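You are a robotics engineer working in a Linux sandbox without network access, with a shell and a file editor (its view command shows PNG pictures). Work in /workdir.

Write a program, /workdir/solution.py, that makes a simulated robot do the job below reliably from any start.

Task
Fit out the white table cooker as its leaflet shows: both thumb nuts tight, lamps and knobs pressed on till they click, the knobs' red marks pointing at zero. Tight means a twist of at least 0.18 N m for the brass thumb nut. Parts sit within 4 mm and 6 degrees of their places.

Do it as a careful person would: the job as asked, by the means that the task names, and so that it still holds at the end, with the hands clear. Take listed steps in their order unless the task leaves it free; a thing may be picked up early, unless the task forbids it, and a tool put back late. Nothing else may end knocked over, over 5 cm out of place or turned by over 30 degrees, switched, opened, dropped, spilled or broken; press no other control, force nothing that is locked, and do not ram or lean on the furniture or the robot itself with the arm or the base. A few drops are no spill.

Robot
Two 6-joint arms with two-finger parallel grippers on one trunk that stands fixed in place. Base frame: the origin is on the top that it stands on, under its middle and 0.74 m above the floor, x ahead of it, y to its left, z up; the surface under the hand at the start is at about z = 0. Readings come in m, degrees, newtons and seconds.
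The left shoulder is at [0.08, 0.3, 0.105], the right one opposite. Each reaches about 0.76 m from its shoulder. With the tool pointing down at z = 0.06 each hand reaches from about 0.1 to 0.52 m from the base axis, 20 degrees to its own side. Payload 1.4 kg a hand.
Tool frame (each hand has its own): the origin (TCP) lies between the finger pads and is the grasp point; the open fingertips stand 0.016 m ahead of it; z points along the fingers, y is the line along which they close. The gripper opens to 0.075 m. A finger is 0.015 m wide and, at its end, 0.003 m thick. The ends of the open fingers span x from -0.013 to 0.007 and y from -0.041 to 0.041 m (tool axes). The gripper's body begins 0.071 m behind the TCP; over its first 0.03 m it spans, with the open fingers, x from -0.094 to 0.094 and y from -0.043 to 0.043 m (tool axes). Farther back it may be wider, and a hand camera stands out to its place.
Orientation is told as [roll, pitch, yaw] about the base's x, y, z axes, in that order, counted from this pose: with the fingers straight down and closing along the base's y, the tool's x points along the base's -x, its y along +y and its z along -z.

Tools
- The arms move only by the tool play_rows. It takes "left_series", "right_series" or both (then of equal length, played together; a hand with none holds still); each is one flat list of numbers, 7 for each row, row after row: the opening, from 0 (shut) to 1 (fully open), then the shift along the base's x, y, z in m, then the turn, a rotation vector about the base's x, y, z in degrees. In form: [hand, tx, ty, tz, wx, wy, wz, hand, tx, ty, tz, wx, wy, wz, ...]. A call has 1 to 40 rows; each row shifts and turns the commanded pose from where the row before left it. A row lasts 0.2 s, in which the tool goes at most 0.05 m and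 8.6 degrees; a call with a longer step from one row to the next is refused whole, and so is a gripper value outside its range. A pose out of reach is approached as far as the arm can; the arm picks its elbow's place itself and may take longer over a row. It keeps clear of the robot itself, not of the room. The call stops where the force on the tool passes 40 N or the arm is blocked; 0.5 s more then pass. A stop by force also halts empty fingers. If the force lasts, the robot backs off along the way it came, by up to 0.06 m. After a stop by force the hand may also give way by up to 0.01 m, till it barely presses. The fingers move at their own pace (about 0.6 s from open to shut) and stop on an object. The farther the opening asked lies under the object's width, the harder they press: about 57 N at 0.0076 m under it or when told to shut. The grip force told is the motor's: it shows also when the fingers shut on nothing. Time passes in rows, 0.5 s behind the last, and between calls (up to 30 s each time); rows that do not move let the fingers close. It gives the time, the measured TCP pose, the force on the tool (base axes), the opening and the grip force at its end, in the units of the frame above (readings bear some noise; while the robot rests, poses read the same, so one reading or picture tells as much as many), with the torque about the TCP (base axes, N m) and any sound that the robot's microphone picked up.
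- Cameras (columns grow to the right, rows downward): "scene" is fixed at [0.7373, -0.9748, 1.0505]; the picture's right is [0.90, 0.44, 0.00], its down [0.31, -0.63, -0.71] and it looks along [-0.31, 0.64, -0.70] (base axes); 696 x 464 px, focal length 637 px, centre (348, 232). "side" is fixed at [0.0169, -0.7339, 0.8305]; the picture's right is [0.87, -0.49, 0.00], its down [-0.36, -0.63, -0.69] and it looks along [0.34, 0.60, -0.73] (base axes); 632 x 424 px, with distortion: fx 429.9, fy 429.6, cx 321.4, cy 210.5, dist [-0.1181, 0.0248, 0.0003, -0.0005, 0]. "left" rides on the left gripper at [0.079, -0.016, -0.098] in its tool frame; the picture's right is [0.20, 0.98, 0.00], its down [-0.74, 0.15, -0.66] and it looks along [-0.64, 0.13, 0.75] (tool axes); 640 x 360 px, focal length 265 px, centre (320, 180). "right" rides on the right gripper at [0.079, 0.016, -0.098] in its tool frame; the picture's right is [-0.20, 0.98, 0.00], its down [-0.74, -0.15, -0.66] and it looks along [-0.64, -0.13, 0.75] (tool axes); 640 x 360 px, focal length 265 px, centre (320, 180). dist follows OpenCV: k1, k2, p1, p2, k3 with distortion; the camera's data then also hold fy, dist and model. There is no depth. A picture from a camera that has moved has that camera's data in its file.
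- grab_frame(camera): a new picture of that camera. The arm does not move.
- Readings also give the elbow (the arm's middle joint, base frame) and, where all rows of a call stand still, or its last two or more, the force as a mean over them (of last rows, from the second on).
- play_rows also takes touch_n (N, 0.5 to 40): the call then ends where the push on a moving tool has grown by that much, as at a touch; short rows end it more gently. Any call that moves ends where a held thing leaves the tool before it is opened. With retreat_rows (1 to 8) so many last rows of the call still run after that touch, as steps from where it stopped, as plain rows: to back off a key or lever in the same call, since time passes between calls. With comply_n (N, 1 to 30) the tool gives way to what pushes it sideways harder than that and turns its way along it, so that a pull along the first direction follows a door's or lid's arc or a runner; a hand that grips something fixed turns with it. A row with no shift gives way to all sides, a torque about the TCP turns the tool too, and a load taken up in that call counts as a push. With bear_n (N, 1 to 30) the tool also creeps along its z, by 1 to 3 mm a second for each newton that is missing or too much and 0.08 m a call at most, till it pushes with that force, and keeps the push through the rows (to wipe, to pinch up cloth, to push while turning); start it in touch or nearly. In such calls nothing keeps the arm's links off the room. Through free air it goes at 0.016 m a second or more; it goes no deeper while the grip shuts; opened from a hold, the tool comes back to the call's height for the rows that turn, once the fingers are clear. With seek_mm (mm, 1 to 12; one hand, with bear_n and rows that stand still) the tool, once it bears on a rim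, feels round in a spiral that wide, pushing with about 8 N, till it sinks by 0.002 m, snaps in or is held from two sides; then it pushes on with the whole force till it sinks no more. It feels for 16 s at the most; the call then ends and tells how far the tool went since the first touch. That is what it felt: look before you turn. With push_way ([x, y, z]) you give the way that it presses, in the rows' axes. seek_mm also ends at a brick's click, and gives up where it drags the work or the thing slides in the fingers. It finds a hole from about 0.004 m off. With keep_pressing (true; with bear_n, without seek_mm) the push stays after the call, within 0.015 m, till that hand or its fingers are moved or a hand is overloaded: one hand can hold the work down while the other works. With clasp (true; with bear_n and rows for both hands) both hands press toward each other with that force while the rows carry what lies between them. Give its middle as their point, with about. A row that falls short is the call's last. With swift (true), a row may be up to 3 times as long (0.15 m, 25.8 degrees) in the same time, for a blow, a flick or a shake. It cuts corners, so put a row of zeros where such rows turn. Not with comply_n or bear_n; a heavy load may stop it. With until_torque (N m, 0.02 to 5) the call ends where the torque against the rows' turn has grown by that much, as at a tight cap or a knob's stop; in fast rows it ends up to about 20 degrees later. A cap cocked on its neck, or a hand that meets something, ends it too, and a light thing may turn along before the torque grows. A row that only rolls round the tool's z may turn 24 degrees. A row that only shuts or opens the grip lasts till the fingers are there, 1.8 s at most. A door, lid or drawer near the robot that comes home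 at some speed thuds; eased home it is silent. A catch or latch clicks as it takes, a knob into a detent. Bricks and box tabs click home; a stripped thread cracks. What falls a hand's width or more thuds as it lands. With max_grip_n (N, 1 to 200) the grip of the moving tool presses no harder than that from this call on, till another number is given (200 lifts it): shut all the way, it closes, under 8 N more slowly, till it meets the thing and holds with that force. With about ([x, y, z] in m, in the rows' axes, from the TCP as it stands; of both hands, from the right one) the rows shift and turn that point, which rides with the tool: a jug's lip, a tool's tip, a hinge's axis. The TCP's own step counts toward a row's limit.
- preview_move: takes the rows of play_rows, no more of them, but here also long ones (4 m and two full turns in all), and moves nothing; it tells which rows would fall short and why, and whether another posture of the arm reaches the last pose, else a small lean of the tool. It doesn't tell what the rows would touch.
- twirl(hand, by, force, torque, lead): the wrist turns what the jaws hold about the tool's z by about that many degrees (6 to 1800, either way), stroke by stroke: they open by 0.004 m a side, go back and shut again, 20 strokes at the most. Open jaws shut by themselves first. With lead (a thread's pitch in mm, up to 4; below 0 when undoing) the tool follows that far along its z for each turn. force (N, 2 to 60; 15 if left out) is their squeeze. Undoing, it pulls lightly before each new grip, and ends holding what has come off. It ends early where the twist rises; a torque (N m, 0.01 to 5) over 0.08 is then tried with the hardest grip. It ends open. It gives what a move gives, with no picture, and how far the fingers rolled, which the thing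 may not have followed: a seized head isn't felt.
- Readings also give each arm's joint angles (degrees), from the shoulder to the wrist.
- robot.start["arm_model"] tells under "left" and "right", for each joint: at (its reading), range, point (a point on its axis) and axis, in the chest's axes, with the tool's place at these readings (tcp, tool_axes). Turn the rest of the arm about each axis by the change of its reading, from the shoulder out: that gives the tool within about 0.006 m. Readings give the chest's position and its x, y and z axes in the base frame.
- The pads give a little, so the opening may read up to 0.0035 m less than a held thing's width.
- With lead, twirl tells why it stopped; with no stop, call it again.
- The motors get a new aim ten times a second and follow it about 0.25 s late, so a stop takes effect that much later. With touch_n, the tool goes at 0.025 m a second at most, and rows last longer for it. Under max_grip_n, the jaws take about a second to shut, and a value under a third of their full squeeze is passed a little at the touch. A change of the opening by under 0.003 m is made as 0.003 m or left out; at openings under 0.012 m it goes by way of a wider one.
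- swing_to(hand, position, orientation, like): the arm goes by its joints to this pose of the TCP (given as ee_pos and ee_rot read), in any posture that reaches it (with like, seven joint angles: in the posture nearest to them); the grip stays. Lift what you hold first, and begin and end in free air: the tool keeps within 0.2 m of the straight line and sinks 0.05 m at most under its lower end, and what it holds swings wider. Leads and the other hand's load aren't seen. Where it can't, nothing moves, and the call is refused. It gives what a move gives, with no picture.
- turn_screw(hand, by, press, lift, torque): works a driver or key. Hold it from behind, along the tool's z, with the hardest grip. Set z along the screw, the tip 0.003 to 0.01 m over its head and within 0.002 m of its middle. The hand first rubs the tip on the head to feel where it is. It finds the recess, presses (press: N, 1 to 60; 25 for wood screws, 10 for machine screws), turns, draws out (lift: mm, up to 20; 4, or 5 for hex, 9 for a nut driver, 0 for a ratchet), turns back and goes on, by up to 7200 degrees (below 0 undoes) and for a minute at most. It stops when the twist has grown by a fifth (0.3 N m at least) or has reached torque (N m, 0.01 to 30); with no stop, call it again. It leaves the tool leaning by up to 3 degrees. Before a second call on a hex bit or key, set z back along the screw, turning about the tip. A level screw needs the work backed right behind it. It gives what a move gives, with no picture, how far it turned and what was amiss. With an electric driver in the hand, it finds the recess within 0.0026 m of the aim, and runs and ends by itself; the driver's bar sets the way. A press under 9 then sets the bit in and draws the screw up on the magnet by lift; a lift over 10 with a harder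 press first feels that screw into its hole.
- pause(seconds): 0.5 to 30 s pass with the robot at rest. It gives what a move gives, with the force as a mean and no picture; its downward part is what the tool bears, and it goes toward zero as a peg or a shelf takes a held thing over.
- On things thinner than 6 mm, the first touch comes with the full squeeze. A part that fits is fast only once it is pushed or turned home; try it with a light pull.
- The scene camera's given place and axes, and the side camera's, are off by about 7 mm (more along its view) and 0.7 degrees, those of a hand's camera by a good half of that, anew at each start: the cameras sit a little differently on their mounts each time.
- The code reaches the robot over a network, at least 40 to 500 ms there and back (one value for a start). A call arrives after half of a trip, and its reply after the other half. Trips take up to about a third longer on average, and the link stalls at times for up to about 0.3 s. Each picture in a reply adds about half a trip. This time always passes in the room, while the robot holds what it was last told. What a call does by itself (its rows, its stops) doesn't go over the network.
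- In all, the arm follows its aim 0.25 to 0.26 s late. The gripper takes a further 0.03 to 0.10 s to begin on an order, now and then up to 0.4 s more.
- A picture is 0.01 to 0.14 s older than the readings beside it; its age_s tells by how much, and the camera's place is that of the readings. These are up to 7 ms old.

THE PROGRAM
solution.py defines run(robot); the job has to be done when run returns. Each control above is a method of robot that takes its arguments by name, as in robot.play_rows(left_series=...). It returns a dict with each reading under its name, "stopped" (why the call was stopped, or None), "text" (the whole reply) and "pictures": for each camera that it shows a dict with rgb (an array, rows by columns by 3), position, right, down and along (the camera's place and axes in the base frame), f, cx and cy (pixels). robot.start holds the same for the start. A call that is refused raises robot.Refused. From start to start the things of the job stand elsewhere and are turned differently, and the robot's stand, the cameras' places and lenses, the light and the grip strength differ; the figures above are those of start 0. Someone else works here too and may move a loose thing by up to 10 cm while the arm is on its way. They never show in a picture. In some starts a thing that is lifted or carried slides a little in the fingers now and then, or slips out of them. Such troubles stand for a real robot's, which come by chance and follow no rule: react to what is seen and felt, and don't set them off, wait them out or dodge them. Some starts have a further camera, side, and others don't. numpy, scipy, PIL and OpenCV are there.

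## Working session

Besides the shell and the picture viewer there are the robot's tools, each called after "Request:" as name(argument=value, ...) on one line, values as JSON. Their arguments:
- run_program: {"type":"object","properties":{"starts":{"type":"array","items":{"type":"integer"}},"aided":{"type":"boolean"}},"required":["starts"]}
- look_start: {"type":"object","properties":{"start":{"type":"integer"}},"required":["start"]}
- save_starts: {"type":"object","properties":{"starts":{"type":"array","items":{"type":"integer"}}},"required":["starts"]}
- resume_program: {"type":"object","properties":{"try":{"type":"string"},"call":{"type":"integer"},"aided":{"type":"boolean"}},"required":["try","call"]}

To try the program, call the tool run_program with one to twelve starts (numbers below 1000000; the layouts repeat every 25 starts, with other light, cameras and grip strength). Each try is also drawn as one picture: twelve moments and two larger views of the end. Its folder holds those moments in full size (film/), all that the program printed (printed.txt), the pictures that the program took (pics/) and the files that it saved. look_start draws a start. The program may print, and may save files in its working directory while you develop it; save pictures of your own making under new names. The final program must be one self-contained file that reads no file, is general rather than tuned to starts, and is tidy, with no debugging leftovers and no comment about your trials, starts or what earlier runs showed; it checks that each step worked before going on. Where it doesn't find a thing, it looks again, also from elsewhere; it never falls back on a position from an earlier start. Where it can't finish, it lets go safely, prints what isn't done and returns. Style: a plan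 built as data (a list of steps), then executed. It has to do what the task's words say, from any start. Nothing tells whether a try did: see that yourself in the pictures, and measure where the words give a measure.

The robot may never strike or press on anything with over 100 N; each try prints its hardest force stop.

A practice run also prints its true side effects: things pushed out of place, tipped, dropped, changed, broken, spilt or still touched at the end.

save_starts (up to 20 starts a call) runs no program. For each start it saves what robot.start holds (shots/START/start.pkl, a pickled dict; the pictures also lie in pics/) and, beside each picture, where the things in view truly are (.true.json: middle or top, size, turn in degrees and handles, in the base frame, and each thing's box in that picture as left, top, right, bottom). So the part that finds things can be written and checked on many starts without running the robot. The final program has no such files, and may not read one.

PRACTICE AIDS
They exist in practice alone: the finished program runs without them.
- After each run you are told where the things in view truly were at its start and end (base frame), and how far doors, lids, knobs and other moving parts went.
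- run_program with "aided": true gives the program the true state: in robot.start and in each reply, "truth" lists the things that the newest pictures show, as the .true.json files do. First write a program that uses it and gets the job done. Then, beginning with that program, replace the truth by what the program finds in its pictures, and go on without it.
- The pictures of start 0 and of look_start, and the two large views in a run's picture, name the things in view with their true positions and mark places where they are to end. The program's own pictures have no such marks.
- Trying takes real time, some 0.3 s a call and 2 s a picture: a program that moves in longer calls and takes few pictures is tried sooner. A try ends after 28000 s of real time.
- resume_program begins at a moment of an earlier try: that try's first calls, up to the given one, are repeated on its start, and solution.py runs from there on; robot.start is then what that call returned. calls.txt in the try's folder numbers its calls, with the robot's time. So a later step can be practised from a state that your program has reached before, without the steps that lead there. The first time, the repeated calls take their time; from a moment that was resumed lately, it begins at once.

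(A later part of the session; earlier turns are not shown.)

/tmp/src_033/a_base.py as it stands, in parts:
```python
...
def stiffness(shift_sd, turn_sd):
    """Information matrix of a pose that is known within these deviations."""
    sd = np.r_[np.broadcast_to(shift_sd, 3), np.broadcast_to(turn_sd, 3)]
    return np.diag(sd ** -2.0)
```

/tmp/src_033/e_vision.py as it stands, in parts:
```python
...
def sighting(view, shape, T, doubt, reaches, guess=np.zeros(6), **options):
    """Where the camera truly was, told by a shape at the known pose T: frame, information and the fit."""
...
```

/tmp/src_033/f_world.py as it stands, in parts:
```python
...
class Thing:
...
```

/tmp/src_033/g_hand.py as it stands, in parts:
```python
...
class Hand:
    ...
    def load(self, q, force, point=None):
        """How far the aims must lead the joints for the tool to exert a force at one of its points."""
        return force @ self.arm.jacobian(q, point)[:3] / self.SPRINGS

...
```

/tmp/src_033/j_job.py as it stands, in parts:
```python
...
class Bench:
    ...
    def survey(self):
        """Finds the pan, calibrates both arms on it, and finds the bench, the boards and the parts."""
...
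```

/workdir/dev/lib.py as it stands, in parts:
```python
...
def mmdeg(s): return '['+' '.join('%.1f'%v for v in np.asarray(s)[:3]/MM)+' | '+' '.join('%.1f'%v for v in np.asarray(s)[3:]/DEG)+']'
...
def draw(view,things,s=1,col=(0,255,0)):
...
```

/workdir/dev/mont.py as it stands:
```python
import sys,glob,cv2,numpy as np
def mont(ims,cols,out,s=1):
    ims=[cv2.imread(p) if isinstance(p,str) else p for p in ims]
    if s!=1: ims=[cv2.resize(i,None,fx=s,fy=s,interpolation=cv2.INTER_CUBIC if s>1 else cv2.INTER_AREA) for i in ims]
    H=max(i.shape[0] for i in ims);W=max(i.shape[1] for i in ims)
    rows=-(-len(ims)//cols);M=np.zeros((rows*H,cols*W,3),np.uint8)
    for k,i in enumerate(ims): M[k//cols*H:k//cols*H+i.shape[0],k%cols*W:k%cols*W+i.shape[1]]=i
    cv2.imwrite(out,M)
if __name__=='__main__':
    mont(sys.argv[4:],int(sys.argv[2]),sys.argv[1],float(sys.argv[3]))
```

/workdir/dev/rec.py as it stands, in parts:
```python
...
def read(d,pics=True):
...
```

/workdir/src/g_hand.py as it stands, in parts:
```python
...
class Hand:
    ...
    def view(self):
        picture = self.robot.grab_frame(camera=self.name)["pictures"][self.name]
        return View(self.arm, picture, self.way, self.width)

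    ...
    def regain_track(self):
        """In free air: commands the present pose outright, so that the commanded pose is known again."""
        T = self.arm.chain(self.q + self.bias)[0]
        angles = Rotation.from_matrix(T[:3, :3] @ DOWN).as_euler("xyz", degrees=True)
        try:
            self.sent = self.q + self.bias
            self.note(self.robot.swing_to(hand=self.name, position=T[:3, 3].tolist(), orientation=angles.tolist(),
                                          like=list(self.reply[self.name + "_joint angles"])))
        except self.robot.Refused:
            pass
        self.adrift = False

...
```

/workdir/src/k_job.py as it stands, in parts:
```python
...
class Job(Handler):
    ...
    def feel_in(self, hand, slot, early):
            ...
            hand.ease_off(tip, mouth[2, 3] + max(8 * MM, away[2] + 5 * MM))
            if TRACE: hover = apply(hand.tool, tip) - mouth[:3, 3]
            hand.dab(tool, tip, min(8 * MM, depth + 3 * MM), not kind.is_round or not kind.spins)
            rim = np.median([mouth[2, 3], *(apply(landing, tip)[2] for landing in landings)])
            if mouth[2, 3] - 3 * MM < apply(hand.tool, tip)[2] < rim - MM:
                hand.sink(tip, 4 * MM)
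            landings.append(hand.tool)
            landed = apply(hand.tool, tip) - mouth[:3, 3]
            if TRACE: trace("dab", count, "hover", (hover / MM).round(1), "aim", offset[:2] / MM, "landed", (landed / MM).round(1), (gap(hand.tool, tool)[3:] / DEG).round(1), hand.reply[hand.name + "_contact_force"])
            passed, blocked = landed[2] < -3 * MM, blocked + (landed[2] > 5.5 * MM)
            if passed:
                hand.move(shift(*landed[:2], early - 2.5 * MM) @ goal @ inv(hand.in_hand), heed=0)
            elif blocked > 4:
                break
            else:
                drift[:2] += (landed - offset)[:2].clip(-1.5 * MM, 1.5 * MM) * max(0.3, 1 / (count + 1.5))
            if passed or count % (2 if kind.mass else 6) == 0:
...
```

```bash
cd /workdir; cat src/b_arm.py; sed -n 1,191p src/e_vision.py
```

```text
# ------------------------------------------------------------------------------------------------
# Arm geometry, and the errors that lie between its readings and its true pose
# ------------------------------------------------------------------------------------------------

DOWN = np.diag([-1.0, 1.0, -1.0])
JOINT_LOW = np.array([-140, -60, -60, -178, -86, -118]) * DEG
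JOINT_HIGH = np.array([140, 118, 85, -2, 88, 118]) * DEG
FARTHEST_INWARD = 78 * DEG
SHOULDER_OUT, UPPER_ARM, FOREARM, FOREARM_RISE, WRIST_DROP = 0.02, 0.264, 0.245, 0.06, 0.074
WRIST_TO_TCP = np.array([0.044, 0.0, 0.1663])
LINK_MASS = (1.47, 0.98, 0.47, 0.4, 0.75)


def about_axis(k, angle):
    """Rotation matrices about coordinate axis k, for an array of angles."""
    R = np.zeros(np.shape(angle) + (3, 3))
    i, j = (k + 1) % 3, (k + 2) % 3
    R[..., k, k] = 1
    R[..., i, i] = R[..., j, j] = np.cos(angle)
    R[..., j, i] = np.sin(angle)
    R[..., i, j] = -R[..., j, i]
    return R


class Arm:
    """Joint angles are as the motors read them; true poses are in the frame of the work."""

    BASE, OFFSET, SAG, PLAY, MOUNT = slice(0, 6), slice(6, 12), slice(12, 18), slice(18, 24), slice(24, 30)
    TYPICAL = np.r_[np.zeros(12), np.array([0.04, 0.04, 0.045, 0.45, 0.7, 0.5]) * DEG,
                    np.array([-0.17, -0.05, -0.04, -0.03, -0.06, -0.04]) * DEG, np.zeros(6)]
    SPREAD = np.r_[0.03, 0.03, 0.01, np.array([1.2, 1.2, 4]) * DEG, np.full(6, 2.2 * DEG),
                   np.array([0.001, 0.02, 0.025, 0.22, 0.35, 0.4]) * DEG, np.full(6, 0.05 * DEG),
                   np.full(3, 4 * MM), np.full(3, 0.35 * DEG)]

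    def __init__(self, shoulder, mount):
        self.shoulder, self.mount_drawn = np.array(shoulder), mount
        self.side = np.sign(self.shoulder[1])
        self.error, self.doubt = self.TYPICAL.copy(), np.diag(self.SPREAD ** 2)
        self.white = np.ones(3, np.float32)

    def chain(self, q):
        """Tool frames as read, with the point and axis of each joint, for an array of postures."""
        q = np.asarray(q)
        pitch = np.cumsum(q[..., 1:4], -1)
        heading = about_axis(2, q[..., 0])
        upper, fore, wrist = (heading @ about_axis(1, pitch[..., k]) for k in range(3))
        roll = wrist @ about_axis(0, q[..., 4])
        first = self.shoulder + 0 * heading[..., 0]
        second = first + SHOULDER_OUT * heading[..., 0]
        third = second + UPPER_ARM * upper[..., 2]
        fourth = third + FOREARM * fore[..., 0] + FOREARM_RISE * fore[..., 2]
        centre = fourth - WRIST_DROP * wrist[..., 2]
        T = np.zeros(q.shape[:-1] + (4, 4))
        T[..., :3, :3] = roll @ about_axis(2, q[..., 5]) @ DOWN
        T[..., :3, 3] = centre + T[..., :3, :3] @ WRIST_TO_TCP
        T[..., 3, 3] = 1
        across = heading[..., 1]
        return (T, np.stack([first, second, third, fourth, centre, centre], -2),
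                np.stack([heading[..., 2], across, across, across, wrist[..., 0], roll[..., 2]], -2))

    def solve(self, T):
        """Joint angles for an array of tool frames as read; NaN beyond the arm's length."""
        R = T[..., :3, :3]
        centre = T[..., :3, 3] - R @ WRIST_TO_TCP - self.shoulder
        heading = np.arctan2(centre[..., 1], centre[..., 0])
        M = about_axis(2, -heading) @ R @ DOWN
        pitch = np.arctan2(M[..., 0, 2], M[..., 2, 2])
        out = np.hypot(centre[..., 0], centre[..., 1]) - SHOULDER_OUT + WRIST_DROP * np.sin(pitch)
        up = centre[..., 2] + WRIST_DROP * np.cos(pitch)
        fore = math.hypot(FOREARM, FOREARM_RISE)
        cosine = (out ** 2 + up ** 2 - UPPER_ARM ** 2 - fore ** 2) / (2 * UPPER_ARM * fore)
        bend = np.arccos(np.where(np.abs(cosine) < 1, cosine, np.nan))
        lean = np.arctan2(out, up) - np.arctan2(fore * np.sin(bend), UPPER_ARM + fore * np.cos(bend))
        elbow = bend - math.atan2(FOREARM, FOREARM_RISE)
        return np.stack([heading, lean, elbow, pitch - lean - elbow, -np.arcsin(np.clip(M[..., 1, 2], -1, 1)),
                         np.arctan2(M[..., 1, 0], M[..., 1, 1])], -1)

    def weight_torque(self, q):
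        T, points, axes = self.chain(q)
        middles = [points[..., 1:3, :].mean(-2), points[..., 2:4, :].mean(-2), points[..., 4, :], points[..., 4, :],
                   T[..., :3, 3] + T[..., :3, :3] @ np.array([-0.03, 0, -0.1])]
        torque = np.zeros(np.shape(q))
        for link, (mass, middle) in enumerate(zip(LINK_MASS, middles)):
            lever = middle[..., None, :] - points
            torque[..., :link + 2] += 9.81 * mass * (lever[..., 0] * axes[..., 1]
                                                     - lever[..., 1] * axes[..., 0])[..., :link + 2]
        return torque

    def bend(self, q, way):
        return self.error[self.OFFSET] + self.error[self.SAG] * self.weight_torque(q) + self.error[self.PLAY] * way

    @property
    def base(self):
        return moved(frame(None, self.shoulder), self.error[self.BASE]) @ frame(None, -self.shoulder)

    @property
    def mount(self):
        return moved(self.mount_drawn, self.error[self.MOUNT])

    def tool(self, q, way=0):
        """True tool frames; way tells in which sense each joint moved last."""
        return self.base @ self.chain(q + self.bend(q, way))[0]

    def posture(self, T, way=0):
        """Joint readings at which the tool truly is at T."""
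        q = self.solve(inv(self.base) @ T)
        return q - self.bend(q - self.error[self.OFFSET], way)

    def jacobian(self, q, point=None):
        """Shift of a point (the TCP by default) and turn of the tool, for each joint's turn."""
        T, points, axes = self.chain(q)
        spot = T[:3, 3] if point is None else apply(T, point)
        return np.vstack([np.cross(axes, spot - points).T, axes.T])

    def slopes(self, q, way, point=None):
        """The jacobian of the true arm."""
        return np.kron(np.eye(2), self.base[:3, :3]) @ self.jacobian(q + self.bend(q, way), point)

    def camera_slopes(self, q, way):
        """The true camera frame and its change with each of the errors."""
        T = self.tool(q, way)
        C = T @ self.mount
        by_base = np.eye(6)
        by_base[:3, 3:] = np.cross(np.eye(3), C[:3, 3] - apply(self.base, self.shoulder)).T
        by_joint = self.slopes(q, way, self.mount[:3, 3])
        return C, np.hstack([by_base, by_joint, by_joint * self.weight_torque(q), by_joint * way,
                             np.kron(np.eye(2), T[:3, :3])])

    def calibrate(self, sightings, mounts=()):
        """Fits the errors to lists of (q, way, camera frame, information) and of (mount frame, information)."""
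        for _ in range(5):
            H = np.diag(self.SPREAD ** -2.0)
            g = H @ (self.TYPICAL - self.error)
            for q, way, seen, information in sightings:
                C, slopes = self.camera_slopes(q, way)
                H += slopes.T @ information @ slopes
                g += slopes.T @ information @ gap(seen, C)
            for seen, information in mounts:
                H[self.MOUNT, self.MOUNT] += information
                g[self.MOUNT] += information @ gap(seen, self.mount)
            self.error = self.error + np.linalg.solve(H, g)
        self.doubt = np.linalg.inv(H)

    def room(self, q):
        """How far the joints are from their limits, and the arm from the robot's pole, for an array of postures."""
        room = np.minimum(np.minimum(q - JOINT_LOW, JOINT_HIGH - q).min(-1), FARTHEST_INWARD + self.side * q[..., 0])
        return np.nan_to_num(room, nan=-1)


# ------------------------------------------------------------------------------------------------
# Pictures, and fitting shapes to their edges
# ------------------------------------------------------------------------------------------------

def contrast_table():
    """For each pair of paints: the colour direction that tells them apart, the step along it, its certainty."""
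    spread = [np.outer(c, c) * shade ** 2 + np.eye(3) * ((tint * c.mean()) ** 2 + 16)
              for c, shade, tint in zip(COLOUR, SHADE, 0.075 + 0.3 * WARMTH)]
    count = len(COLOUR)
    direction, step, sure = np.zeros((count, count, 3)), np.zeros((count, count)), np.zeros((count, count))
    for a, b in itertools.product(range(count), repeat=2):
        change = COLOUR[b] - COLOUR[a]
        best = np.linalg.solve(spread[a] + spread[b], change)
        sure[a, b] = math.sqrt(best @ change)
        direction[a, b] = unit(best if sure[a, b] > 1 else np.ones(3))
        step[a, b] = direction[a, b] @ change if sure[a, b] > 1 else 45
    return direction, step, sure


def tones(rgb):
    """Log brightness, warmth and greenness of colours."""
    r, g, b = np.moveaxis(np.log(rgb + np.float32(12)), -1, 0)
    return np.stack([(r + g + b) / 3, r - b, g - (r + b) / 2], -1)


TONE_LOW, TONE_STEP, TONE_COUNT = np.array([2.5, -1.4, -0.7]), np.array([0.1, 0.025, 0.0125]), np.array([32, 144, 112])


def likelihood_table():
    """Log likelihood of each tone under each paint, with long tails and a floor."""
    grid = TONE_LOW + (np.indices(TONE_COUNT).reshape(3, -1).T + 0.5) * TONE_STEP
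    table = []
    for usual, spread, warming in zip(tones(COLOUR), np.c_[SHADE, WARMTH, GREENNESS], WARMING):
        off = grid - usual
        off[:, 2] -= off[:, 1] * usual[2] * usual[1] / (usual[1] ** 2 + 0.1)
        off[:, 1] -= warming * off[:, 0]
        density = (1 + np.sum((off / spread) ** 2, 1) / 8) ** -5.5 / spread.prod()
        table.append(np.log(density + 0.6).astype(np.float32))
    table[PAINT["room"]] = np.max([table[PAINT[name]] for name in ("room", "table", "board", "edge")], 0)
    return np.array(table)


DIRECTION, STEP, SURE = contrast_table()
LIKELY = likelihood_table()
CREASED = [PAINT[name] for name in ("white", "yellow", "ceramic", "brass")]
MIRRORS = [PAINT[name] for name in ("steel", "shine", "wall", "mirror")]


def camera_frame(picture):
    axes = Rotation.from_matrix(np.c_[picture["right"], picture["down"], picture["along"]])
    return frame(axes.as_matrix(), picture["position"])


class View:
    """A hand camera's picture with the posture in which it was taken."""

    def __init__(self, arm, picture, way, width):
        self.arm, self.way, self.width = arm, way.copy(), width
        self.q = arm.solve(camera_frame(picture) @ inv(arm.mount_drawn))
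        self.image = cv2.GaussianBlur(np.ascontiguousarray(picture["rgb"], np.uint8), (0, 0), 0.6)
        self.size = np.array(self.image.shape[1::-1])
        self.focal, self.centre = picture["f"], np.array([picture["cx"], picture["cy"]]) - 0.5
        self.refresh()

    def refresh(self):
        """Takes over the arm's present calibration and masks the gripper."""
        self.tool = self.arm.tool(self.q, self.way)
        self.frame = self.tool @ self.arm.mount
        self.eye = self.frame[:3, 3]
        mask = np.zeros(self.image.shape[:2], np.uint8)
        for solid in gripper_solids(self.width):
            corners = self.project(apply(self.tool, np.vstack([solid.low, solid.high])))
            cv2.fillConvexPoly(mask, cv2.convexHull(np.round(corners).clip(-3000, 3000).astype(np.int32)), 1)
        self.gripper = mask > 0
        self.blocked = cv2.dilate(mask, np.ones((7, 7), np.uint8)) > 0

    def project(self, X):
        local = (X - self.eye) @ self.frame[:3, :3]
        return local[..., :2] / np.maximum(local[..., 2:], 0.005) * self.focal + self.centre

    def rays(self, uv):
        return unit(np.concatenate([(uv - self.centre) / self.focal, uv[..., :1] * 0 + 1], -1) @ self.frame[:3, :3].T)

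    def inside(self, uv, border=3):
        return np.all((uv >= border) & (uv < self.size - 1 - border), -1)

    def shows(self, uv, border=3):
        """Which places lie in the picture and clear of the gripper."""
        at = np.round(uv).clip(0, self.size - 1).astype(int)
        return self.inside(uv, border) & ~self.blocked[at[..., 1], at[..., 0]]

    def colours(self, uv):
        flat = uv.reshape(-1, 2).astype(np.float32)
        padded = np.resize(flat, (len(flat) // 1024 + 1, 1024, 2))
        found = cv2.remap(self.image, padded, None, cv2.INTER_LINEAR, borderMode=cv2.BORDER_REPLICATE)
        return found.reshape(-1, 3)[:len(flat)].reshape(uv.shape[:-1] + (3,)) * self.arm.white


def bare_table(_view, rays):
    """Stands in for the surroundings where nothing is known of them."""
    return np.full(len(rays), FAR), np.full(len(rays), PAINT["table"])


class Edges:
    """The edge samples of a shape in one view, each matched with the picture's nearest fitting edge."""

    def __init__(self, view, shape, T, around=bare_table, masked=True):
        self.view = view
        uv = view.project(apply(T, shape.points))
        k, cross, inner, outer = shape.outline(apply(inv(T), view.eye), view.shows(uv) if masked else view.inside(uv))
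        X = apply(T, shape.points[k])
        cross = cross @ T[:3, :3].T
        distance = np.linalg.norm(X - view.eye, axis=1)
        depth, paint = around(view, unit(X - view.eye + cross * 0.7 * MM))
        outer = np.where(outer < 0, paint, outer)
        weight = np.where(inner == outer, 0.4 * np.isin(inner, CREASED), np.where(SURE[inner, outer] > 1, 1.0, 0.2))
        weight[np.isin(inner, MIRRORS)] *= 0.3
        use = (depth > distance - 2.5 * MM) & (weight > 0)
        self.index, self.inner, self.outer, self.trust = k[use], inner[use], outer[use], weight[use]
        self.points, self.tangents, self.cross = shape.points[self.index], shape.tangents[self.index], cross[use]

    def match(self, T, reach):
        """Searches up to reach pixels across each sample."""
        view, X = self.view, apply(T, self.points)
        uv = view.project(X)
        along = unit(view.project(X + self.tangents @ T[:3, :3].T * 1e-4) - uv)
        normal = along[:, ::-1] * [-1, 1]
        normal *= np.sign(np.sum(normal * (view.project(X + self.cross * 1e-4) - uv), 1))[:, None]
        offsets = np.arange(-reach - 1, reach + 1.01, 0.5)
        line = uv[:, None] + offsets[:, None] * normal[:, None]
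        profile = view.colours(line + np.array([-1.0, 0, 1])[:, None, None, None] * along[:, None]).mean(0)
        profile = np.einsum("nsc,nc->ns", profile, DIRECTION[self.inner, self.outer])
        slope = profile[:, 2:] - profile[:, :-2]
        slope = np.where(SURE[self.inner, self.outer][:, None] > 1, slope, np.abs(slope))
        enough = np.clip(0.13 * STEP[self.inner, self.outer], 4, 20)[:, None]
        before, here, after = slope[:, :-2], slope[:, 1:-1], slope[:, 2:]
        offsets = offsets[2:-2]
        merit = np.where((here >= before) & (here > after), np.minimum(here, enough + 0.3 * here), 0)
        j = (merit * np.exp(-0.5 * (offsets / reach) ** 2)).argmax(1)
        i = np.arange(len(j))
        a, b, c = before[i, j], here[i, j], after[i, j]
        offset = offsets[j] + (0.25 * (a - c) / np.minimum(a - 2 * b + c, -1e-6)).clip(-0.5, 0.5)
        self.normal, self.target = normal, uv + offset[:, None] * normal
        self.weight = self.trust * np.clip(merit[i, j] / enough[:, 0], 0, 1) ** 2

    def misfit(self, T):
        """Pixels between samples and their matches, and their change with a step of the pose."""
        view, X = self.view, apply(T, self.points)
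        uv = view.project(X)
        depth = (X - view.eye) @ view.frame[:3, 2]
        pull = np.c_[self.normal * view.focal, -np.sum(self.normal * (uv - view.centre), 1)]
        pull = pull @ view.frame[:3, :3].T / depth[:, None]
        return np.sum((uv - self.target) * self.normal, 1), np.c_[pull, np.cross(X - T[:3, 3], pull)]


class Fit:
    """A shape's pose fitted to views; support is the share of its edges that the pictures bear out."""

    def __init__(self, shape, T, views, firmness, reaches, around=bare_table, prior=None, masked=True):
        prior = T if prior is None else prior
        drawn_at = None
        for reach in reaches:
            if drawn_at is None or np.any(np.abs(gap(T, drawn_at)) > np.repeat([1.5 * MM, 3 * DEG], 3)):
                self.edges = [Edges(view, shape, T, around, masked) for view in views]
                self.edges, drawn_at = [e for e in self.edges if len(e.points) > 3], T
            for e in self.edges:
                e.match(T, reach)
            for _ in range(3):
                H, g = np.zeros((6, 6)), np.zeros(6)
                for e in self.edges:
                    misfit, slopes = e.misfit(T)
                    weight = e.weight / (1 + (misfit / max(reach / 3, 0.8)) ** 2) ** 2 / max(1, reach / 3) ** 2
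                    H += slopes.T @ (slopes * weight[:, None])
                    g += slopes.T @ (weight * misfit)
                T = moved(T, -np.linalg.solve(H + firmness, g + firmness @ gap(T, prior)))
        self.pose, self.information = T, H
        self.count = sum(e.trust.sum() for e in self.edges)
        borne = sum(np.sum(e.weight * np.exp(-0.5 * e.misfit(T)[0] ** 2)) for e in self.edges)
        self.support = borne / (self.count + 1e-9)


def sighting(view, shape, T, doubt, reaches, guess=np.zeros(6), **options):
    """Where the camera truly was, told by a shape at the known pose T: frame, information and the fit."""
    lever = np.eye(6)
    lever[:3, 3:] = np.cross(np.eye(3), T[:3, 3] - view.eye).T
    back = np.linalg.inv(lever)
    firmness = back.T @ np.linalg.inv(doubt) @ back
    fit = Fit(shape, moved(T, -lever @ guess), [view], firmness, reaches, prior=T, **options)
    return T @ inv(fit.pose) @ view.frame, lever.T @ fit.information @ lever / 0.8 ** 2, fit
```

```bash
cd /workdir; grep -n "pan sup\|PAN WIDER" runs/033_start171/trace.txt | cut -c1-130 | awk 'NR%3==0' | head -70; ls dev; cat dev/rec.py; cat dev/drive.py
```

```text
22:  84 PAN WIDER sup 0.23 -> 0.55 [3.0 1.7 -1.1 | 0.5 -0.2 -0.0] #5
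41: 117 PAN WIDER sup 0.23 -> 0.61 [3.7 2.0 -2.8 | 0.2 -0.3 -0.4] #8
49: 127 pan sup 0.90 n 511 [0.9 -0.7 0.5 | -0.1 -0.2 0.1]
72: 156 PAN WIDER sup 0.28 -> 0.49 [-0.7 -1.6 -5.8 | 0.3 -0.7 -0.9] #26
78: 160 pan sup 0.59 n 411 [-3.6 1.2 -5.5 | -0.9 0.3 -0.1]
88: 169 pan sup 0.53 n 460 [-2.9 -1.6 -5.9 | -1.4 0.8 -0.2]
104: 181 PAN WIDER sup 0.12 -> 0.32 [6.8 9.2 -1.0 | -0.4 0.6 -0.5] #37
110: 184 pan sup 0.89 n 546 [-2.3 2.1 -8.8 | -1.6 1.4 0.1]
126: 196 PAN WIDER sup 0.09 -> 0.83 [4.6 5.8 -5.3 | -0.8 0.7 0.0] #45
132: 199 pan sup 0.89 n 424 [3.6 4.0 -1.7 | -1.0 1.0 -0.1]
158: 229 PAN WIDER sup 0.13 -> 0.81 [6.5 4.4 -3.2 | -0.7 0.4 0.0] #59
211: 349 pan sup 0.88 n 455 [1.3 3.5 -4.4 | -0.7 -0.1 -0.1]
221: 357 PAN WIDER sup 0.13 -> 0.31 [-0.9 6.3 -2.0 | 0.5 0.4 -0.3] #115
227: 360 pan sup 0.77 n 404 [-1.1 2.4 -5.4 | -0.9 0.6 0.1]
246: 376 pan sup 0.84 n 341 [2.2 -0.0 0.1 | -0.1 0.1 0.1]
266: 391 pan sup 0.89 n 377 [1.0 0.6 -0.0 | 0.1 -0.1 0.1]
307: 436 PAN WIDER sup 0.34 -> 0.56 [-1.6 -0.5 -6.3 | -0.2 -0.1 -0.3] #145
319: 454 pan sup 0.50 n 213 [-1.8 -0.9 -5.6 | 0.5 0.6 -0.1]
332: 472 PAN WIDER sup 0.15 -> 0.82 [-3.3 -1.8 -6.1 | -0.7 0.5 -0.1] #151
350: 484 pan sup 0.75 n 211 [1.1 -0.2 0.1 | -0.1 0.0 -0.0]
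370: 511 pan sup 0.78 n 275 [0.2 -0.7 -0.3 | -0.0 0.0 -0.0]
381: 518 PAN WIDER sup 0.42 -> 0.88 [-3.2 -1.6 -3.4 | -0.4 0.6 -0.1] #162
388: 518 pan sup 0.79 n 436 [2.0 1.9 -1.9 | 0.1 -0.0 0.0]
395: 518 pan sup 0.88 n 366 [-2.3 -0.9 -3.0 | -0.4 0.6 -0.1]
404: 518 PAN WIDER sup 0.43 -> 0.88 [-3.2 -1.6 -3.4 | -0.4 0.6 -0.1] #171
412: 518 PAN WIDER sup 0.42 -> 0.88 [-3.2 -1.6 -3.4 | -0.4 0.6 -0.1] #174
418: 518 pan sup 0.87 n 368 [-2.3 -0.9 -3.0 | -0.4 0.6 -0.1]
428: 525 pan sup 0.82 n 322 [-0.2 0.3 -0.0 | 0.0 -0.0 0.0]
437: 525 pan sup 0.83 n 390 [0.4 -0.0 -0.0 | 0.0 -0.2 -0.0]
447: 525 pan sup 0.83 n 375 [0.4 -0.1 0.0 | 0.0 -0.2 -0.0]
466: 540 pan sup 0.76 n 179 [0.7 3.3 -1.2 | -0.1 0.1 0.2]
475: 547 pan sup 0.56 n 255 [-1.4 2.2 -0.8 | -0.2 0.4 0.3]
496: 564 pan sup 0.75 n 157 [-0.0 1.5 -0.2 | 0.0 0.0 0.2]
507: 571 pan sup 0.72 n 256 [-1.8 1.3 -0.7 | -0.1 0.1 0.2]
518: 571 pan sup 0.78 n 318 [-0.9 -0.3 -3.5 | -0.3 0.1 0.3]
530: 571 pan sup 0.74 n 291 [-1.5 0.8 -1.7 | -0.6 -0.0 0.2]
542: 578 pan sup 0.77 n 220 [-0.1 0.3 0.6 | 0.1 0.1 0.0]
554: 578 pan sup 0.79 n 342 [0.7 -0.0 0.3 | -0.1 -0.1 -0.0]
575: 586 pan sup 0.62 n 77 [1.0 0.1 0.5 | -0.1 0.1 0.1]
632: 652 pan sup 0.61 n 156 [-1.8 -0.7 -1.2 | -0.1 0.3 -0.0]
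643: 665 pan sup 0.68 n 140 [-1.7 -0.3 -0.3 | 0.0 0.2 -0.0]
672: 704 PAN WIDER sup 0.30 -> 0.97 [-2.8 5.8 0.0 | 0.1 0.1 0.6] #259
681: 712 pan sup 0.95 n 109 [-0.6 0.7 -1.0 | 0.1 0.4 0.3]
688: 718 pan sup 0.62 n 130 [-1.6 -0.2 -0.9 | -0.0 0.2 -0.1]
__pycache__
ba.py
ba2.py
build.py
bun.py
bun2.py
c2.py
cal.py
cfg.json
data.py
drive.py
e14.py
exp14.py
exp7.py
fin.py
fing.py
fric.pkl
fric.py
hand0.py
jl.py
kfit.py
kfit2.py
kfit3.py
kin0.py
l1.py
lib.py
m.py
mont.py
p.py
p1.py
pan0.py
q1.py
q2.py
q3.py
q4.py
q5.py
q6.py
r1.py
r10.py
r11.py
r12.py
r13.py
r14.py
r15.py
r16.py
r17.py
r18.py
r19.py
r2.py
r20.py
r21.py
r22.py
r23.py
r24.py
r25.py
r26.py
r27.py
r28.py
r29.py
r3.py
r4.py
r5.py
r6.py
r7.py
r8.py
r9.py
rec.py
s1.py
s2.py
s2.sh
s3.py
show.py
solution_031.py
solution_033.py
st2.py
st3.py
stats.py
stub.py
sub.py
sv.py
t.sh
t1.py
t10.py
t11.py
t2.py
t3.py
t4.py
t5.py
t6.py
t7.py
t8.py
t9.py
txt.py
v7.py
x1.py
x2.py
x_nudge.py
# logging wrapper round the robot (development only)
import pickle,cv2,numpy as np,time
class Log:
    def __init__(s,robot,path='log.pkl'):
        s._r=robot;s.start=robot.start;s.Refused=robot.Refused;s._f=open(path,'wb');s.n=0;s._put('start',{},robot.start)
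    def _put(s,n,k,r):
        r=dict(r)
        if 'pictures' in r: r['pictures']={c:{**p,'rgb':cv2.imencode('.png',np.asarray(p['rgb']),[cv2.IMWRITE_PNG_COMPRESSION,1])[1]} for c,p in r['pictures'].items()}
        pickle.dump((n,k,r),s._f);s._f.flush()
    def note(s,**k): s._put('note',k,{})
    def __getattr__(s,n):
        def f(**k):
            try: r=getattr(s._r,n)(**k)
            except s.Refused as e: s._put(n,k,{'refused':str(e)});raise
            s.n+=1;s._put(n,k,r);return r
        return f
def read(d,pics=True):
    out=[]
    with open(d+'/log.pkl','rb') as f:
        while True:
            try: n,k,r=pickle.load(f)
            except Exception: break
            if pics:
                for p in r.get('pictures',{}).values(): p['rgb']=cv2.imdecode(p['rgb'],1)
            out.append((n,k,r))
    return out
# development driver: runs the job with tracing and checkpoints. cfg in dev/cfg.json:
# {"resume": "runs/x/ck_N.pkl", "steps": {start: [plan indices]}, "until": n, "cap": sim seconds}
from lib import *
import lib,traceback
from rec import Log
class Cap(BaseException): pass
def run(robot):
    cfg=json.load(open('/workdir/dev/cfg.json'));lib.TRACE=True;robot=Log(robot);DEV.robot=robot;DEV.out=open('trace.txt','w');t0=time.time()
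    now=lambda: max(h.reply['t'] for h in job.hands)
    def checkpoint(job,step,n):
        i=PLAN.index(step)
        if n==1: pickle.dump((job,robot.n),open('ck_%02d.pkl'%i,'wb'))
        trace('=====',i,describe(step),'try',n,'t %.0f real %.0f'%(now(),time.time()-t0))
        if now()>cfg.get('cap',1e9) or os.path.exists('/workdir/dev/STOP'): raise Cap
    Job.checkpoint=checkpoint
    if os.getcwd().split('start')[-1] in cfg.get('drop',{}):
        todo=list(cfg['drop'][os.getcwd().split('start')[-1]]);orig=Hand.travel
        def travel(h,goal,terrain,*a,**k):
            hit=[x for x in todo if h.held and h.held.kind.name==x[0]]
            if not hit: return orig(h,goal,terrain,*a,**k)
            todo.remove(hit[0]);orig(h,moved(h.tool,gap(goal,h.tool)*hit[0][1]),terrain,*a,**k)
            h.set_opening(h.width+8*MM);h.lift(.03);h.opening=0.;trace('TEST DROP',h.tool[:3,3]);raise Trouble('test drop')
        Hand.travel=travel
    start=os.getcwd().split('start')[-1]
    plan=[PLAN[i] for i in cfg.get('steps',{}).get(start,range(cfg.get('until',len(PLAN))))]
    try:
        if cfg.get('resume'):
            job,robot.n=pickle.load(open('/workdir/'+cfg['resume'],'rb'))
            for h in job.hands: h.robot=robot
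        else:
            job=Job(robot);job.survey()
            pickle.dump(([(th.kind.name,th.pose) for th in job.things if th.kind not in PARTS+[REST]],job.views,[]),open('survey.pkl','wb'));del job.views
        try: job.execute(plan)
        except Cap: print('CAPPED')
        pickle.dump((job,robot.n),open('ck_end.pkl','wb'))
        if cfg.get('extra'): exec(open('/workdir/'+cfg['extra']).read(),{**lib.__dict__,'job':job,'robot':robot})
        job.leave()
        print('open',[PLAN.index(s) for s in job.open_steps(plan)])
    except Exception: traceback.print_exc(file=sys.stdout)
    trace('===== end')
    print('calls',robot.n,'sim %.0f real %.0f cpu %.0f'%(now(),time.time()-t0,time.process_time()))
```

```bash
cd /workdir; cat dev/lib.py | head -70; cat > dev/r30.py <<'EOF'
# calibration residuals of a run's survey
from lib import *
import lib
d=glob.glob('runs/'+sys.argv[1])[0]
fixed,views,_=pickle.load(open(d+'/survey.pkl','rb'));pan=fixed[0][1]
np.set_printoptions(precision=2,suppress=True,linewidth=200)
for side in (-1,1):
    V=[v for v in views if v.arm.side==side];arm=V[0].arm
    e=arm.error;print('base',e[:3]/MM,e[3:6]/DEG,'off',e[6:12]/DEG,'sag',e[12:18]/DEG,'play',e[18:24]/DEG,'mount',e[24:27]/MM,e[27:]/DEG)
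    for v in V:
        doubt=np.linalg.inv(stiffness(2*MM,.5*DEG))
        seen,info,fit=sighting(v,PAN.shape,pan,doubt,(8,5,3,2,2))
        print((v.q/DEG).round(),v.way,'n %.0f sup %.2f'%(fit.count,fit.support),mmdeg(gap(seen,v.frame)))
    ims=[cv2.resize(draw(v,[Thing(PAN,pan)]),None,fx=.75,fy=.75) for v in V];ims+=[ims[0]*0]*(-len(ims)%4)
    cv2.imwrite('v/c%d.png'%(side>0),np.vstack([np.hstack(ims[k:k+4]) for k in range(0,len(ims),4)]))
EOF
export OMP_NUM_THREADS=1; python3 dev/r30.py 033_start171
```

```text
# loads the src modules into one namespace
import traceback,sys,glob,pickle,json,time,os; sys.path.insert(0,'/workdir/dev')
from mont import mont
for _f in sorted(glob.glob('/workdir/src/[a-z]_*.py')): exec(compile(open(_f).read(),_f,'exec'))
np.set_printoptions(precision=3,suppress=True,linewidth=170)
def bgr(i): return np.ascontiguousarray(i[...,::-1])
KINDS={k.name:k for k in [PAN,BOARD,RACK,REST,STAND,BENCH,*PARTS]}
def _kind(n): return KINDS[n]
SLOTS={s[1].name:s[1] for s in PLAN}
def _step(n): return SLOTS[n]
Kind.__reduce__=lambda s:(_kind,(s.name,))
Slot.__reduce__=lambda s:(_step,(s.name,))
Hand.__getstate__=lambda s:{k:v for k,v in s.__dict__.items() if k not in('robot',)}
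DEV=type('D',(),dict(out=None,n=0,robot=None))
def mmdeg(s): return '['+' '.join('%.1f'%v for v in np.asarray(s)[:3]/MM)+' | '+' '.join('%.1f'%v for v in np.asarray(s)[3:]/DEG)+']'
def trace(*a):
    print('%4d'%(DEV.robot.n if DEV.robot else 0),*a,file=DEV.out or sys.stdout,flush=True)
def draw(view,things,s=1,col=(0,255,0)):
    im=bgr((view.image*view.arm.white).clip(0,255).astype(np.uint8))
    if s!=1: im=cv2.resize(im,None,fx=s,fy=s,interpolation=cv2.INTER_CUBIC)
    for th in things:
        sh,T=th.kind.shape,th.pose
        k=sh.outline(apply(inv(T),view.eye))[0];X=apply(T,sh.points[k]);X=X[(X-view.eye)@view.frame[:3,2]>.02]
        for u in (view.project(X)+.5)*s-.5:
            if 0<=u[0]<im.shape[1]-1 and 0<=u[1]<im.shape[0]-1: im[int(u[1]+.5),int(u[0]+.5)]=col
    return im
def crop(w,things,X,half=.03,size=300):
    u=w.project(np.array(X));s=size/2/(half/max((X-w.eye)@w.frame[:3,2],.02)*w.focal)
    im=cv2.warpAffine(bgr((w.image*w.arm.white).clip(0,255).astype(np.uint8)),np.array([[s,0,size/2-u[0]*s],[0,s,size/2-u[1]*s]]),(size,size),flags=cv2.INTER_CUBIC)
    for th in things:
        sh,T=th.kind.shape,th.pose
        for p in (w.project(apply(T,sh.points[sh.outline(apply(inv(T),w.eye))[0]]))-u)*s+size/2:
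            if 0<=p[0]<size-1 and 0<=p[1]<size-1: im[int(p[1]+.5),int(p[0]+.5)]=(0,255,0)
    return im
def show(view,things,close=True):
    if not DEV.out: return ''
    DEV.n+=1;os.makedirs('dbg',exist_ok=True)
    im=crop(view,things,things[0].middle,things[0].kind.shape.reach+.014,280) if close and things[0].kind.shape.reach<.05 else draw(view,things)
    cv2.putText(im,str(DEV.n),(3,14),0,.5,(0,255,255),1);cv2.imwrite('dbg/%d.jpg'%DEV.n,im,[cv2.IMWRITE_JPEG_QUALITY,92]);return '#%d'%DEV.n
def wrap(angle, period=2 * math.pi): return (angle + period / 2) % period - period / 2
base [  7.99  35.19 -20.4 ] [-0.52 -0.29 -1.9 ] off [-0.57 -0.88 -3.69  7.81 -0.64  1.75] sag [ 0.04  0.22  0.05  0.91 -1.18 -2.77] play [-0.17 -0.25  0.14  0.33 -0.09 -0.08] mount [-1.71 -0.93 -5.1 ] [ 0.24 -0.3  -0.81]
[ 42.   4.  -2. -18.   2.   9.] [ 1. -1. -1. -1.  1.  1.] n 957 sup 0.90 [2.5 -1.8 1.1 | 0.3 0.5 0.2]
[ 54. -12.  32. -41. -15. 109.] [ 1. -1.  1. -1. -1.  1.] n 615 sup 0.92 [-1.3 -0.0 -0.9 | 0.1 -0.2 -0.0]
[ 33.  47. -49.  -9.  11. 102.] [-1.  1. -1.  1.  1. -1.] n 473 sup 0.90 [-0.3 0.2 -0.5 | -0.2 0.0 -0.1]
[ 10. -17.  31.  -3.  33.  50.] [-1. -1.  1.  1.  1. -1.] n 483 sup 0.92 [0.8 -1.2 -1.7 | 0.2 -0.2 0.3]
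[  9. -42.  51. -54.  28. -19.] [ 1. -1.  1. -1.  1. -1.] n 578 sup 0.88 [5.1 -2.2 -2.9 | 0.5 0.1 0.3]
[  23.   32.  -11.  -29.   38. -106.] [ 1.  1. -1.  1.  1. -1.] n 525 sup 0.90 [-6.2 -3.9 5.1 | 0.8 -1.4 -0.3]
[  45.   -2.   17.  -35.  -20. -113.] [ 1. -1.  1. -1. -1. -1.] n 433 sup 0.90 [-2.0 -5.1 2.2 | 1.2 -0.3 0.4]
[  73.    9.   -1.   -8.   -5. -115.] [ 1.  1. -1.  1.  1. -1.] n 672 sup 0.90 [-0.5 -3.4 -0.3 | 0.9 -0.2 0.0]
[ -20.   25.  -11.  -24.   10. -113.] [-1.  1. -1. -1.  1.  1.] n 98 sup 0.90 [-0.4 0.5 0.5 | 0.5 -0.1 0.5]
[  1.  20. -10.  -6.  -4. -87.] [ 1. -1.  1.  1. -1.  1.] n 0 sup 0.00 [0.0 0.0 0.0 | -0.0 0.0 -0.0]
[-23.  34. -28. -10.   4. -66.] [-1.  1. -1. -1.  1.  1.] n 0 sup 0.00 [0.0 0.0 0.0 | 0.0 0.0 0.0]
[  1.  -1.  17. -28. -16. -29.] [ 1. -1.  1. -1. -1.  1.] n 57 sup 0.91 [-0.3 -0.5 0.3 | 0.0 -0.0 -0.0]
[-10.  24. -16.  -7. -11.  93.] [-1.  1. -1.  1.  1.  1.] n 13 sup 0.94 [0.5 0.3 -0.1 | 0.1 -0.2 -0.2]
[ -2. -10.  27. -36.   5.  98.] [ 1. -1.  1. -1.  1.  1.] n 99 sup 0.90 [0.4 0.5 -1.2 | 0.1 0.1 -0.2]
[-40.  -8.  24. -21.   9. 101.] [-1.  1. -1.  1.  1.  1.] n 22 sup 0.79 [0.0 -0.0 -0.4 | -0.1 -0.1 0.1]
base [ 3.87 38.09 -1.38] [-0.23 -0.67 -2.01] off [-0.61  0.08 -0.8  -3.53 -1.21  2.31] sag [ 0.04  0.04  0.08  0.73  0.86 -0.2 ] play [-0.17 -0.03 -0.07 -0.02 -0.09 -0.05] mount [ 2.5   1.6  -6.02] [0.01 0.41 0.51]
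[-31.   0.   9. -18. -15. -96.] [-1. -1.  1. -1. -1. -1.] n 922 sup 0.92 [-0.1 -0.5 -0.1 | 0.0 -0.1 -0.0]
[-66.   9.  -1.  -5.  24.  62.] [-1.  1. -1.  1.  1.  1.] n 972 sup 0.90 [-0.4 -0.5 0.6 | 0.1 0.0 0.0]
[-23.   1.  32. -42. -34. 110.] [ 1. -1.  1. -1. -1.  1.] n 635 sup 0.92 [0.2 0.3 -0.0 | -0.1 0.0 -0.0]
[-52.  -4.  22. -18.  -8.  86.] [-1. -1. -1.  1.  1. -1.] n 544 sup 0.92 [0.3 -0.0 0.3 | 0.1 0.0 -0.0]
[-66.  -1.  18. -22.   9.  39.] [-1.  1. -1. -1.  1. -1.] n 738 sup 0.92 [-0.2 -0.3 0.5 | 0.1 0.0 0.0]
[-40.  33. -27.  -9.   4.  28.] [ 1.  1. -1.  1. -1. -1.] n 656 sup 0.93 [-0.3 -0.0 0.4 | 0.0 0.0 0.0]
[  4.  -7.  34. -11. -43.  25.] [ 1. -1.  1. -1. -1. -1.] n 807 sup 0.92 [0.6 0.1 -0.0 | -0.0 0.0 -0.1]
[-25.  25. -14. -14.   6. -80.] [-1.  1. -1. -1.  1. -1.] n 587 sup 0.94 [-0.6 -0.0 -0.0 | -0.0 -0.1 0.0]
[ -44.   14.   11.  -36.   26. -108.] [-1. -1.  1. -1.  1. -1.] n 640 sup 0.96 [-0.1 -0.0 -0.2 | 0.0 -0.1 0.0]
[   4.   11.    2.  -13.   13. -111.] [ 1. -1. -1.  1. -1. -1.] n 3 sup 0.63 [-0.1 -0.2 0.2 | -0.1 -0.0 -0.0]
[-20.  13.   9. -18.  23. -70.] [-1.  1.  1. -1.  1.  1.] n 129 sup 0.91 [-0.2 0.2 -0.4 | -0.0 0.1 0.0]
[  5. -33.  42. -15.  19. -39.] [ 1. -1.  1.  1. -1.  1.] n 76 sup 0.94 [-0.2 -0.0 -0.7 | -0.0 -0.1 -0.0]
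[ 28.   4.  13.  -9. -11.   3.] [ 1.  1. -1.  1. -1.  1.] n 184 sup 0.87 [0.7 0.5 -0.7 | -0.1 0.0 -0.0]
[ 39.   4.  15. -19. -10.  46.] [ 1. -1.  1. -1.  1.  1.] n 0 sup 0.00 [0.0 -0.0 0.0 | -0.0 0.0 -0.0]
[  1.  10.   8. -15.   4. 100.] [-1.  1. -1.  1.  1.  1.] n 64 sup 0.99 [0.0 -0.2 -0.2 | -0.0 -0.0 -0.1]
[ 30.  34. -25.  -6. -15. 113.] [ 1.  1. -1.  1. -1.  1.] n 118 sup 0.87 [-0.4 -0.1 -0.9 | -0.1 -0.0 0.0]
```

```bash
cd /workdir; cat > dev/r31.py <<'EOF'
from lib import *
import rec
L=rec.read(glob.glob('runs/'+sys.argv[1])[0],False)
for i in range(int(sys.argv[2]),int(sys.argv[3])):
    n,k,r=L[i];h=sys.argv[4]
    if n=='grab_frame':
        p=r['pictures'][k['camera']];arm=Arm([.06,.3*(1 if h=='left' else -1),.105],np.eye(4))
        print(i,n,{x:p[x] for x in p if x not in('rgb','right','down','along','f','cx','cy')},r.get(h+'_joint angles'),r.get('t'));continue
    print(i,n,len(k.get(h+'_series',[]))//7,r.get('t'),r.get(h+'_joint angles'),r.get(h+'_ee_pos'),r.get(h+'_contact_force'),r.get(h+'_moment'),r.get('stopped'),r.get('heard'),r.get('text','')[:160].replace('\n',' ') if len(sys.argv)>5 else '')
EOF
python3 dev/r31.py 033_start171 0 24 right 1
```

```text
0 start 0 0.0 [0.5, 25.2, 0.0, 73.7, 81.6, 89.5, 0.6] [0.3973, -0.2953, 0.1252] [0.2, -0.2, 0.1] [0.0, 0.01, 0.01] None None t: 0.0 left_ee_pos: [0.3943, 0.2958, 0.1198] left_ee_rot: [-0.5, 0.8, 0.0] left_contact_force: [-0.8, 0.7, 0.2] left_moment: [-0.01, 0.0, 0.02] left_grip_width:
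1 swing_to 0 0.9 [0.5, 25.2, 0.0, 73.7, 81.6, 89.5, 0.6] [0.3973, -0.295, 0.1252] [0.2, -0.2, -0.8] [0.01, 0.01, -0.02] None None t: 0.9 left_ee_pos: [0.3943, 0.2955, 0.1198] left_ee_rot: [-0.5, 0.8, 0.0] left_contact_force: [-0.3, -0.7, 0.7] left_moment: [-0.01, 0.01, -0.01] left_grip_wid
2 play_rows 6 2.7 [-20.0, 8.0, 0.0, 90.0, 80.1, 90.1, -0.6] [0.3149, -0.3933, 0.1503] [1.3, -1.1, 0.4] [0.0, -0.02, 0.07] None None t: 2.7 left_ee_pos: [0.3943, 0.2955, 0.1198] left_ee_rot: [-0.5, 0.8, 0.0] left_contact_force: [-0.1, -0.2, -0.8] left_moment: [-0.01, 0.0, -0.03] left_grip_wid
3 swing_to 0 3.5 [-20.0, 8.0, 0.0, 90.0, 80.1, 90.1, -0.6] [0.3149, -0.3933, 0.1503] [1.5, -0.5, 0.0] [0.02, -0.02, 0.0] None None t: 3.5 left_ee_pos: [0.3943, 0.2955, 0.1198] left_ee_rot: [-0.5, 0.8, 0.0] left_contact_force: [0.2, -0.3, 0.1] left_moment: [0.04, -0.02, 0.01] left_grip_width
4 play_rows 0 5.3 [-20.1, 8.0, 0.0, 90.0, 80.1, 90.1, -0.6] [0.3147, -0.3938, 0.1502] [0.6, 0.1, 0.3] [0.0, 0.0, 0.02] None None t: 5.3 left_ee_pos: [0.3184, 0.3938, 0.149] left_ee_rot: [0.2, -2.6, 19.7] left_contact_force: [0.5, 1.2, 0.7] left_moment: [-0.02, -0.01, 0.03] left_grip_width
5 play_rows 15 9.0 [41.9, 4.4, 0.0, 87.9, 72.0, 87.9, -8.6] [0.2918, -0.093, 0.1753] [0.9, -0.4, 0.4] [0.0, -0.02, -0.02] None None t: 9.0 left_ee_pos: [0.3181, 0.3939, 0.149] left_ee_rot: [0.2, -2.6, 19.7] left_contact_force: [1.5, 0.4, 0.4] left_moment: [-0.02, 0.0, 0.03] left_grip_width: 
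6 grab_frame {'position': array([ 0.214, -0.162,  0.247]), 'age_s': 0.018} None None
7 play_rows 21 16.1 [53.7, -12.3, 0.0, 122.2, 48.3, 105.1, -109.1] [0.3113, -0.0987, 0.134] [1.0, 0.2, 0.5] [0.02, 0.06, 0.0] None None t: 16.1 left_ee_pos: [0.3177, 0.3941, 0.149] left_ee_rot: [0.2, -2.6, 19.8] left_contact_force: [0.3, 0.7, -0.4] left_moment: [0.0, 0.0, -0.03] left_grip_width:
8 grab_frame {'position': array([ 0.333, -0.156,  0.244]), 'age_s': 0.031} None None
9 play_rows 9 18.9 [33.5, 46.8, 0.0, 41.0, 80.4, 79.1, -101.7] [0.4947, -0.0256, 0.1165] [-3.2, -1.6, -1.3] [0.04, -0.12, 0.02] None None t: 18.9 left_ee_pos: [0.3176, 0.3942, 0.149] left_ee_rot: [0.2, -2.5, 19.8] left_contact_force: [0.2, -0.2, 0.2] left_moment: [0.0, -0.02, 0.01] left_grip_width
10 grab_frame {'position': array([ 0.535, -0.116,  0.196]), 'age_s': 0.03} None None
11 play_rows 2 20.2 [33.4, 49.1, 0.0, 34.0, 78.9, 79.0, -101.7] [0.5165, -0.0113, 0.1365] [-2.1, -0.1, -1.3] [0.13, -0.2, 0.03] None None t: 20.2 left_ee_pos: [0.3176, 0.3942, 0.149] left_ee_rot: [0.2, -2.5, 19.8] left_contact_force: [0.8, 0.9, -0.3] left_moment: [0.0, -0.03, 0.0] left_grip_width:
12 swing_to 0 21.0 [33.6, 49.4, 0.0, 33.2, 78.3, 79.2, -101.7] [0.5194, -0.008, 0.1383] [0.3, 0.6, 0.5] [0.05, 0.01, -0.01] None None t: 21.0 left_ee_pos: [0.3175, 0.3942, 0.149] left_ee_rot: [0.2, -2.5, 19.8] left_contact_force: [1.3, 0.3, 0.1] left_moment: [0.01, 0.01, 0.0] left_grip_width: 
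13 play_rows 17 25.0 [9.5, -16.7, 0.0, 120.9, 87.4, 57.0, -50.1] [0.1703, -0.2183, 0.1346] [0.2, 0.1, 0.8] [0.0, 0.01, 0.03] None None t: 25.0 left_ee_pos: [0.3173, 0.3942, 0.1489] left_ee_rot: [0.2, -2.5, 19.8] left_contact_force: [1.7, -0.6, 0.1] left_moment: [0.01, -0.01, -0.02] left_grip_wi
14 grab_frame {'position': array([ 0.135, -0.32 ,  0.201]), 'age_s': 0.042} None None
15 play_rows 22 30.3 [8.8, -41.4, 0.0, 140.7, 36.4, 61.7, 19.1] [0.2599, -0.1765, 0.1413] [0.8, -0.3, 0.9] [0.0, 0.01, 0.01] None None t: 30.3 left_ee_pos: [0.3172, 0.3943, 0.1488] left_ee_rot: [0.2, -2.5, 19.8] left_contact_force: [0.6, -0.2, 0.5] left_moment: [0.02, -0.03, 0.0] left_grip_widt
16 grab_frame {'position': array([ 0.139, -0.206,  0.168]), 'age_s': 0.015} None None
17 play_rows 20 35.1 [22.9, 32.1, 0.0, 79.2, 60.5, 51.5, 105.8] [0.4187, 0.0001, 0.1214] [-1.7, -1.1, -0.2] [0.01, 0.0, 0.03] None None t: 35.1 left_ee_pos: [0.3171, 0.3943, 0.1488] left_ee_rot: [0.2, -2.5, 19.8] left_contact_force: [1.0, -0.8, 0.2] left_moment: [0.0, -0.03, 0.02] left_grip_widt
18 grab_frame {'position': array([0.439, 0.003, 0.246]), 'age_s': 0.043} None None
19 play_rows 12 38.4 [45.1, -1.5, 0.0, 106.8, 54.6, 110.0, 113.4] [0.3314, -0.0547, 0.139] [0.2, 0.1, 0.7] [0.04, 0.0, 0.0] None None t: 38.4 left_ee_pos: [0.317, 0.3943, 0.1488] left_ee_rot: [0.2, -2.5, 19.8] left_contact_force: [1.1, 0.5, -0.8] left_moment: [0.04, 0.01, 0.02] left_grip_width
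20 grab_frame {'position': array([0.278, 0.026, 0.22 ]), 'age_s': 0.02} None None
21 play_rows 9 41.0 [72.9, 9.4, 0.0, 89.4, 82.0, 94.8, 114.6] [0.1322, 0.0225, 0.1442] [-0.6, -0.8, -1.4] [0.01, -0.01, 0.0] None None t: 41.0 left_ee_pos: [0.3169, 0.3943, 0.1488] left_ee_rot: [0.2, -2.5, 19.8] left_contact_force: [-0.1, -0.1, -0.5] left_moment: [-0.02, -0.04, 0.04] left_grip_
22 grab_frame {'position': array([0.077, 0.09 , 0.235]), 'age_s': 0.029} None None
23 play_rows 20 45.9 [-19.8, 25.2, 0.0, 79.0, 65.6, 79.6, 112.9] [0.4999, -0.3842, 0.1186] [0.4, -0.5, 0.2] [-0.03, 0.02, -0.02] None None t: 45.9 left_ee_pos: [0.3168, 0.3943, 0.1488] left_ee_rot: [0.2, -2.5, 19.8] left_contact_force: [0.6, 0.4, 0.8] left_moment: [0.01, 0.01, -0.02] left_grip_widt
```

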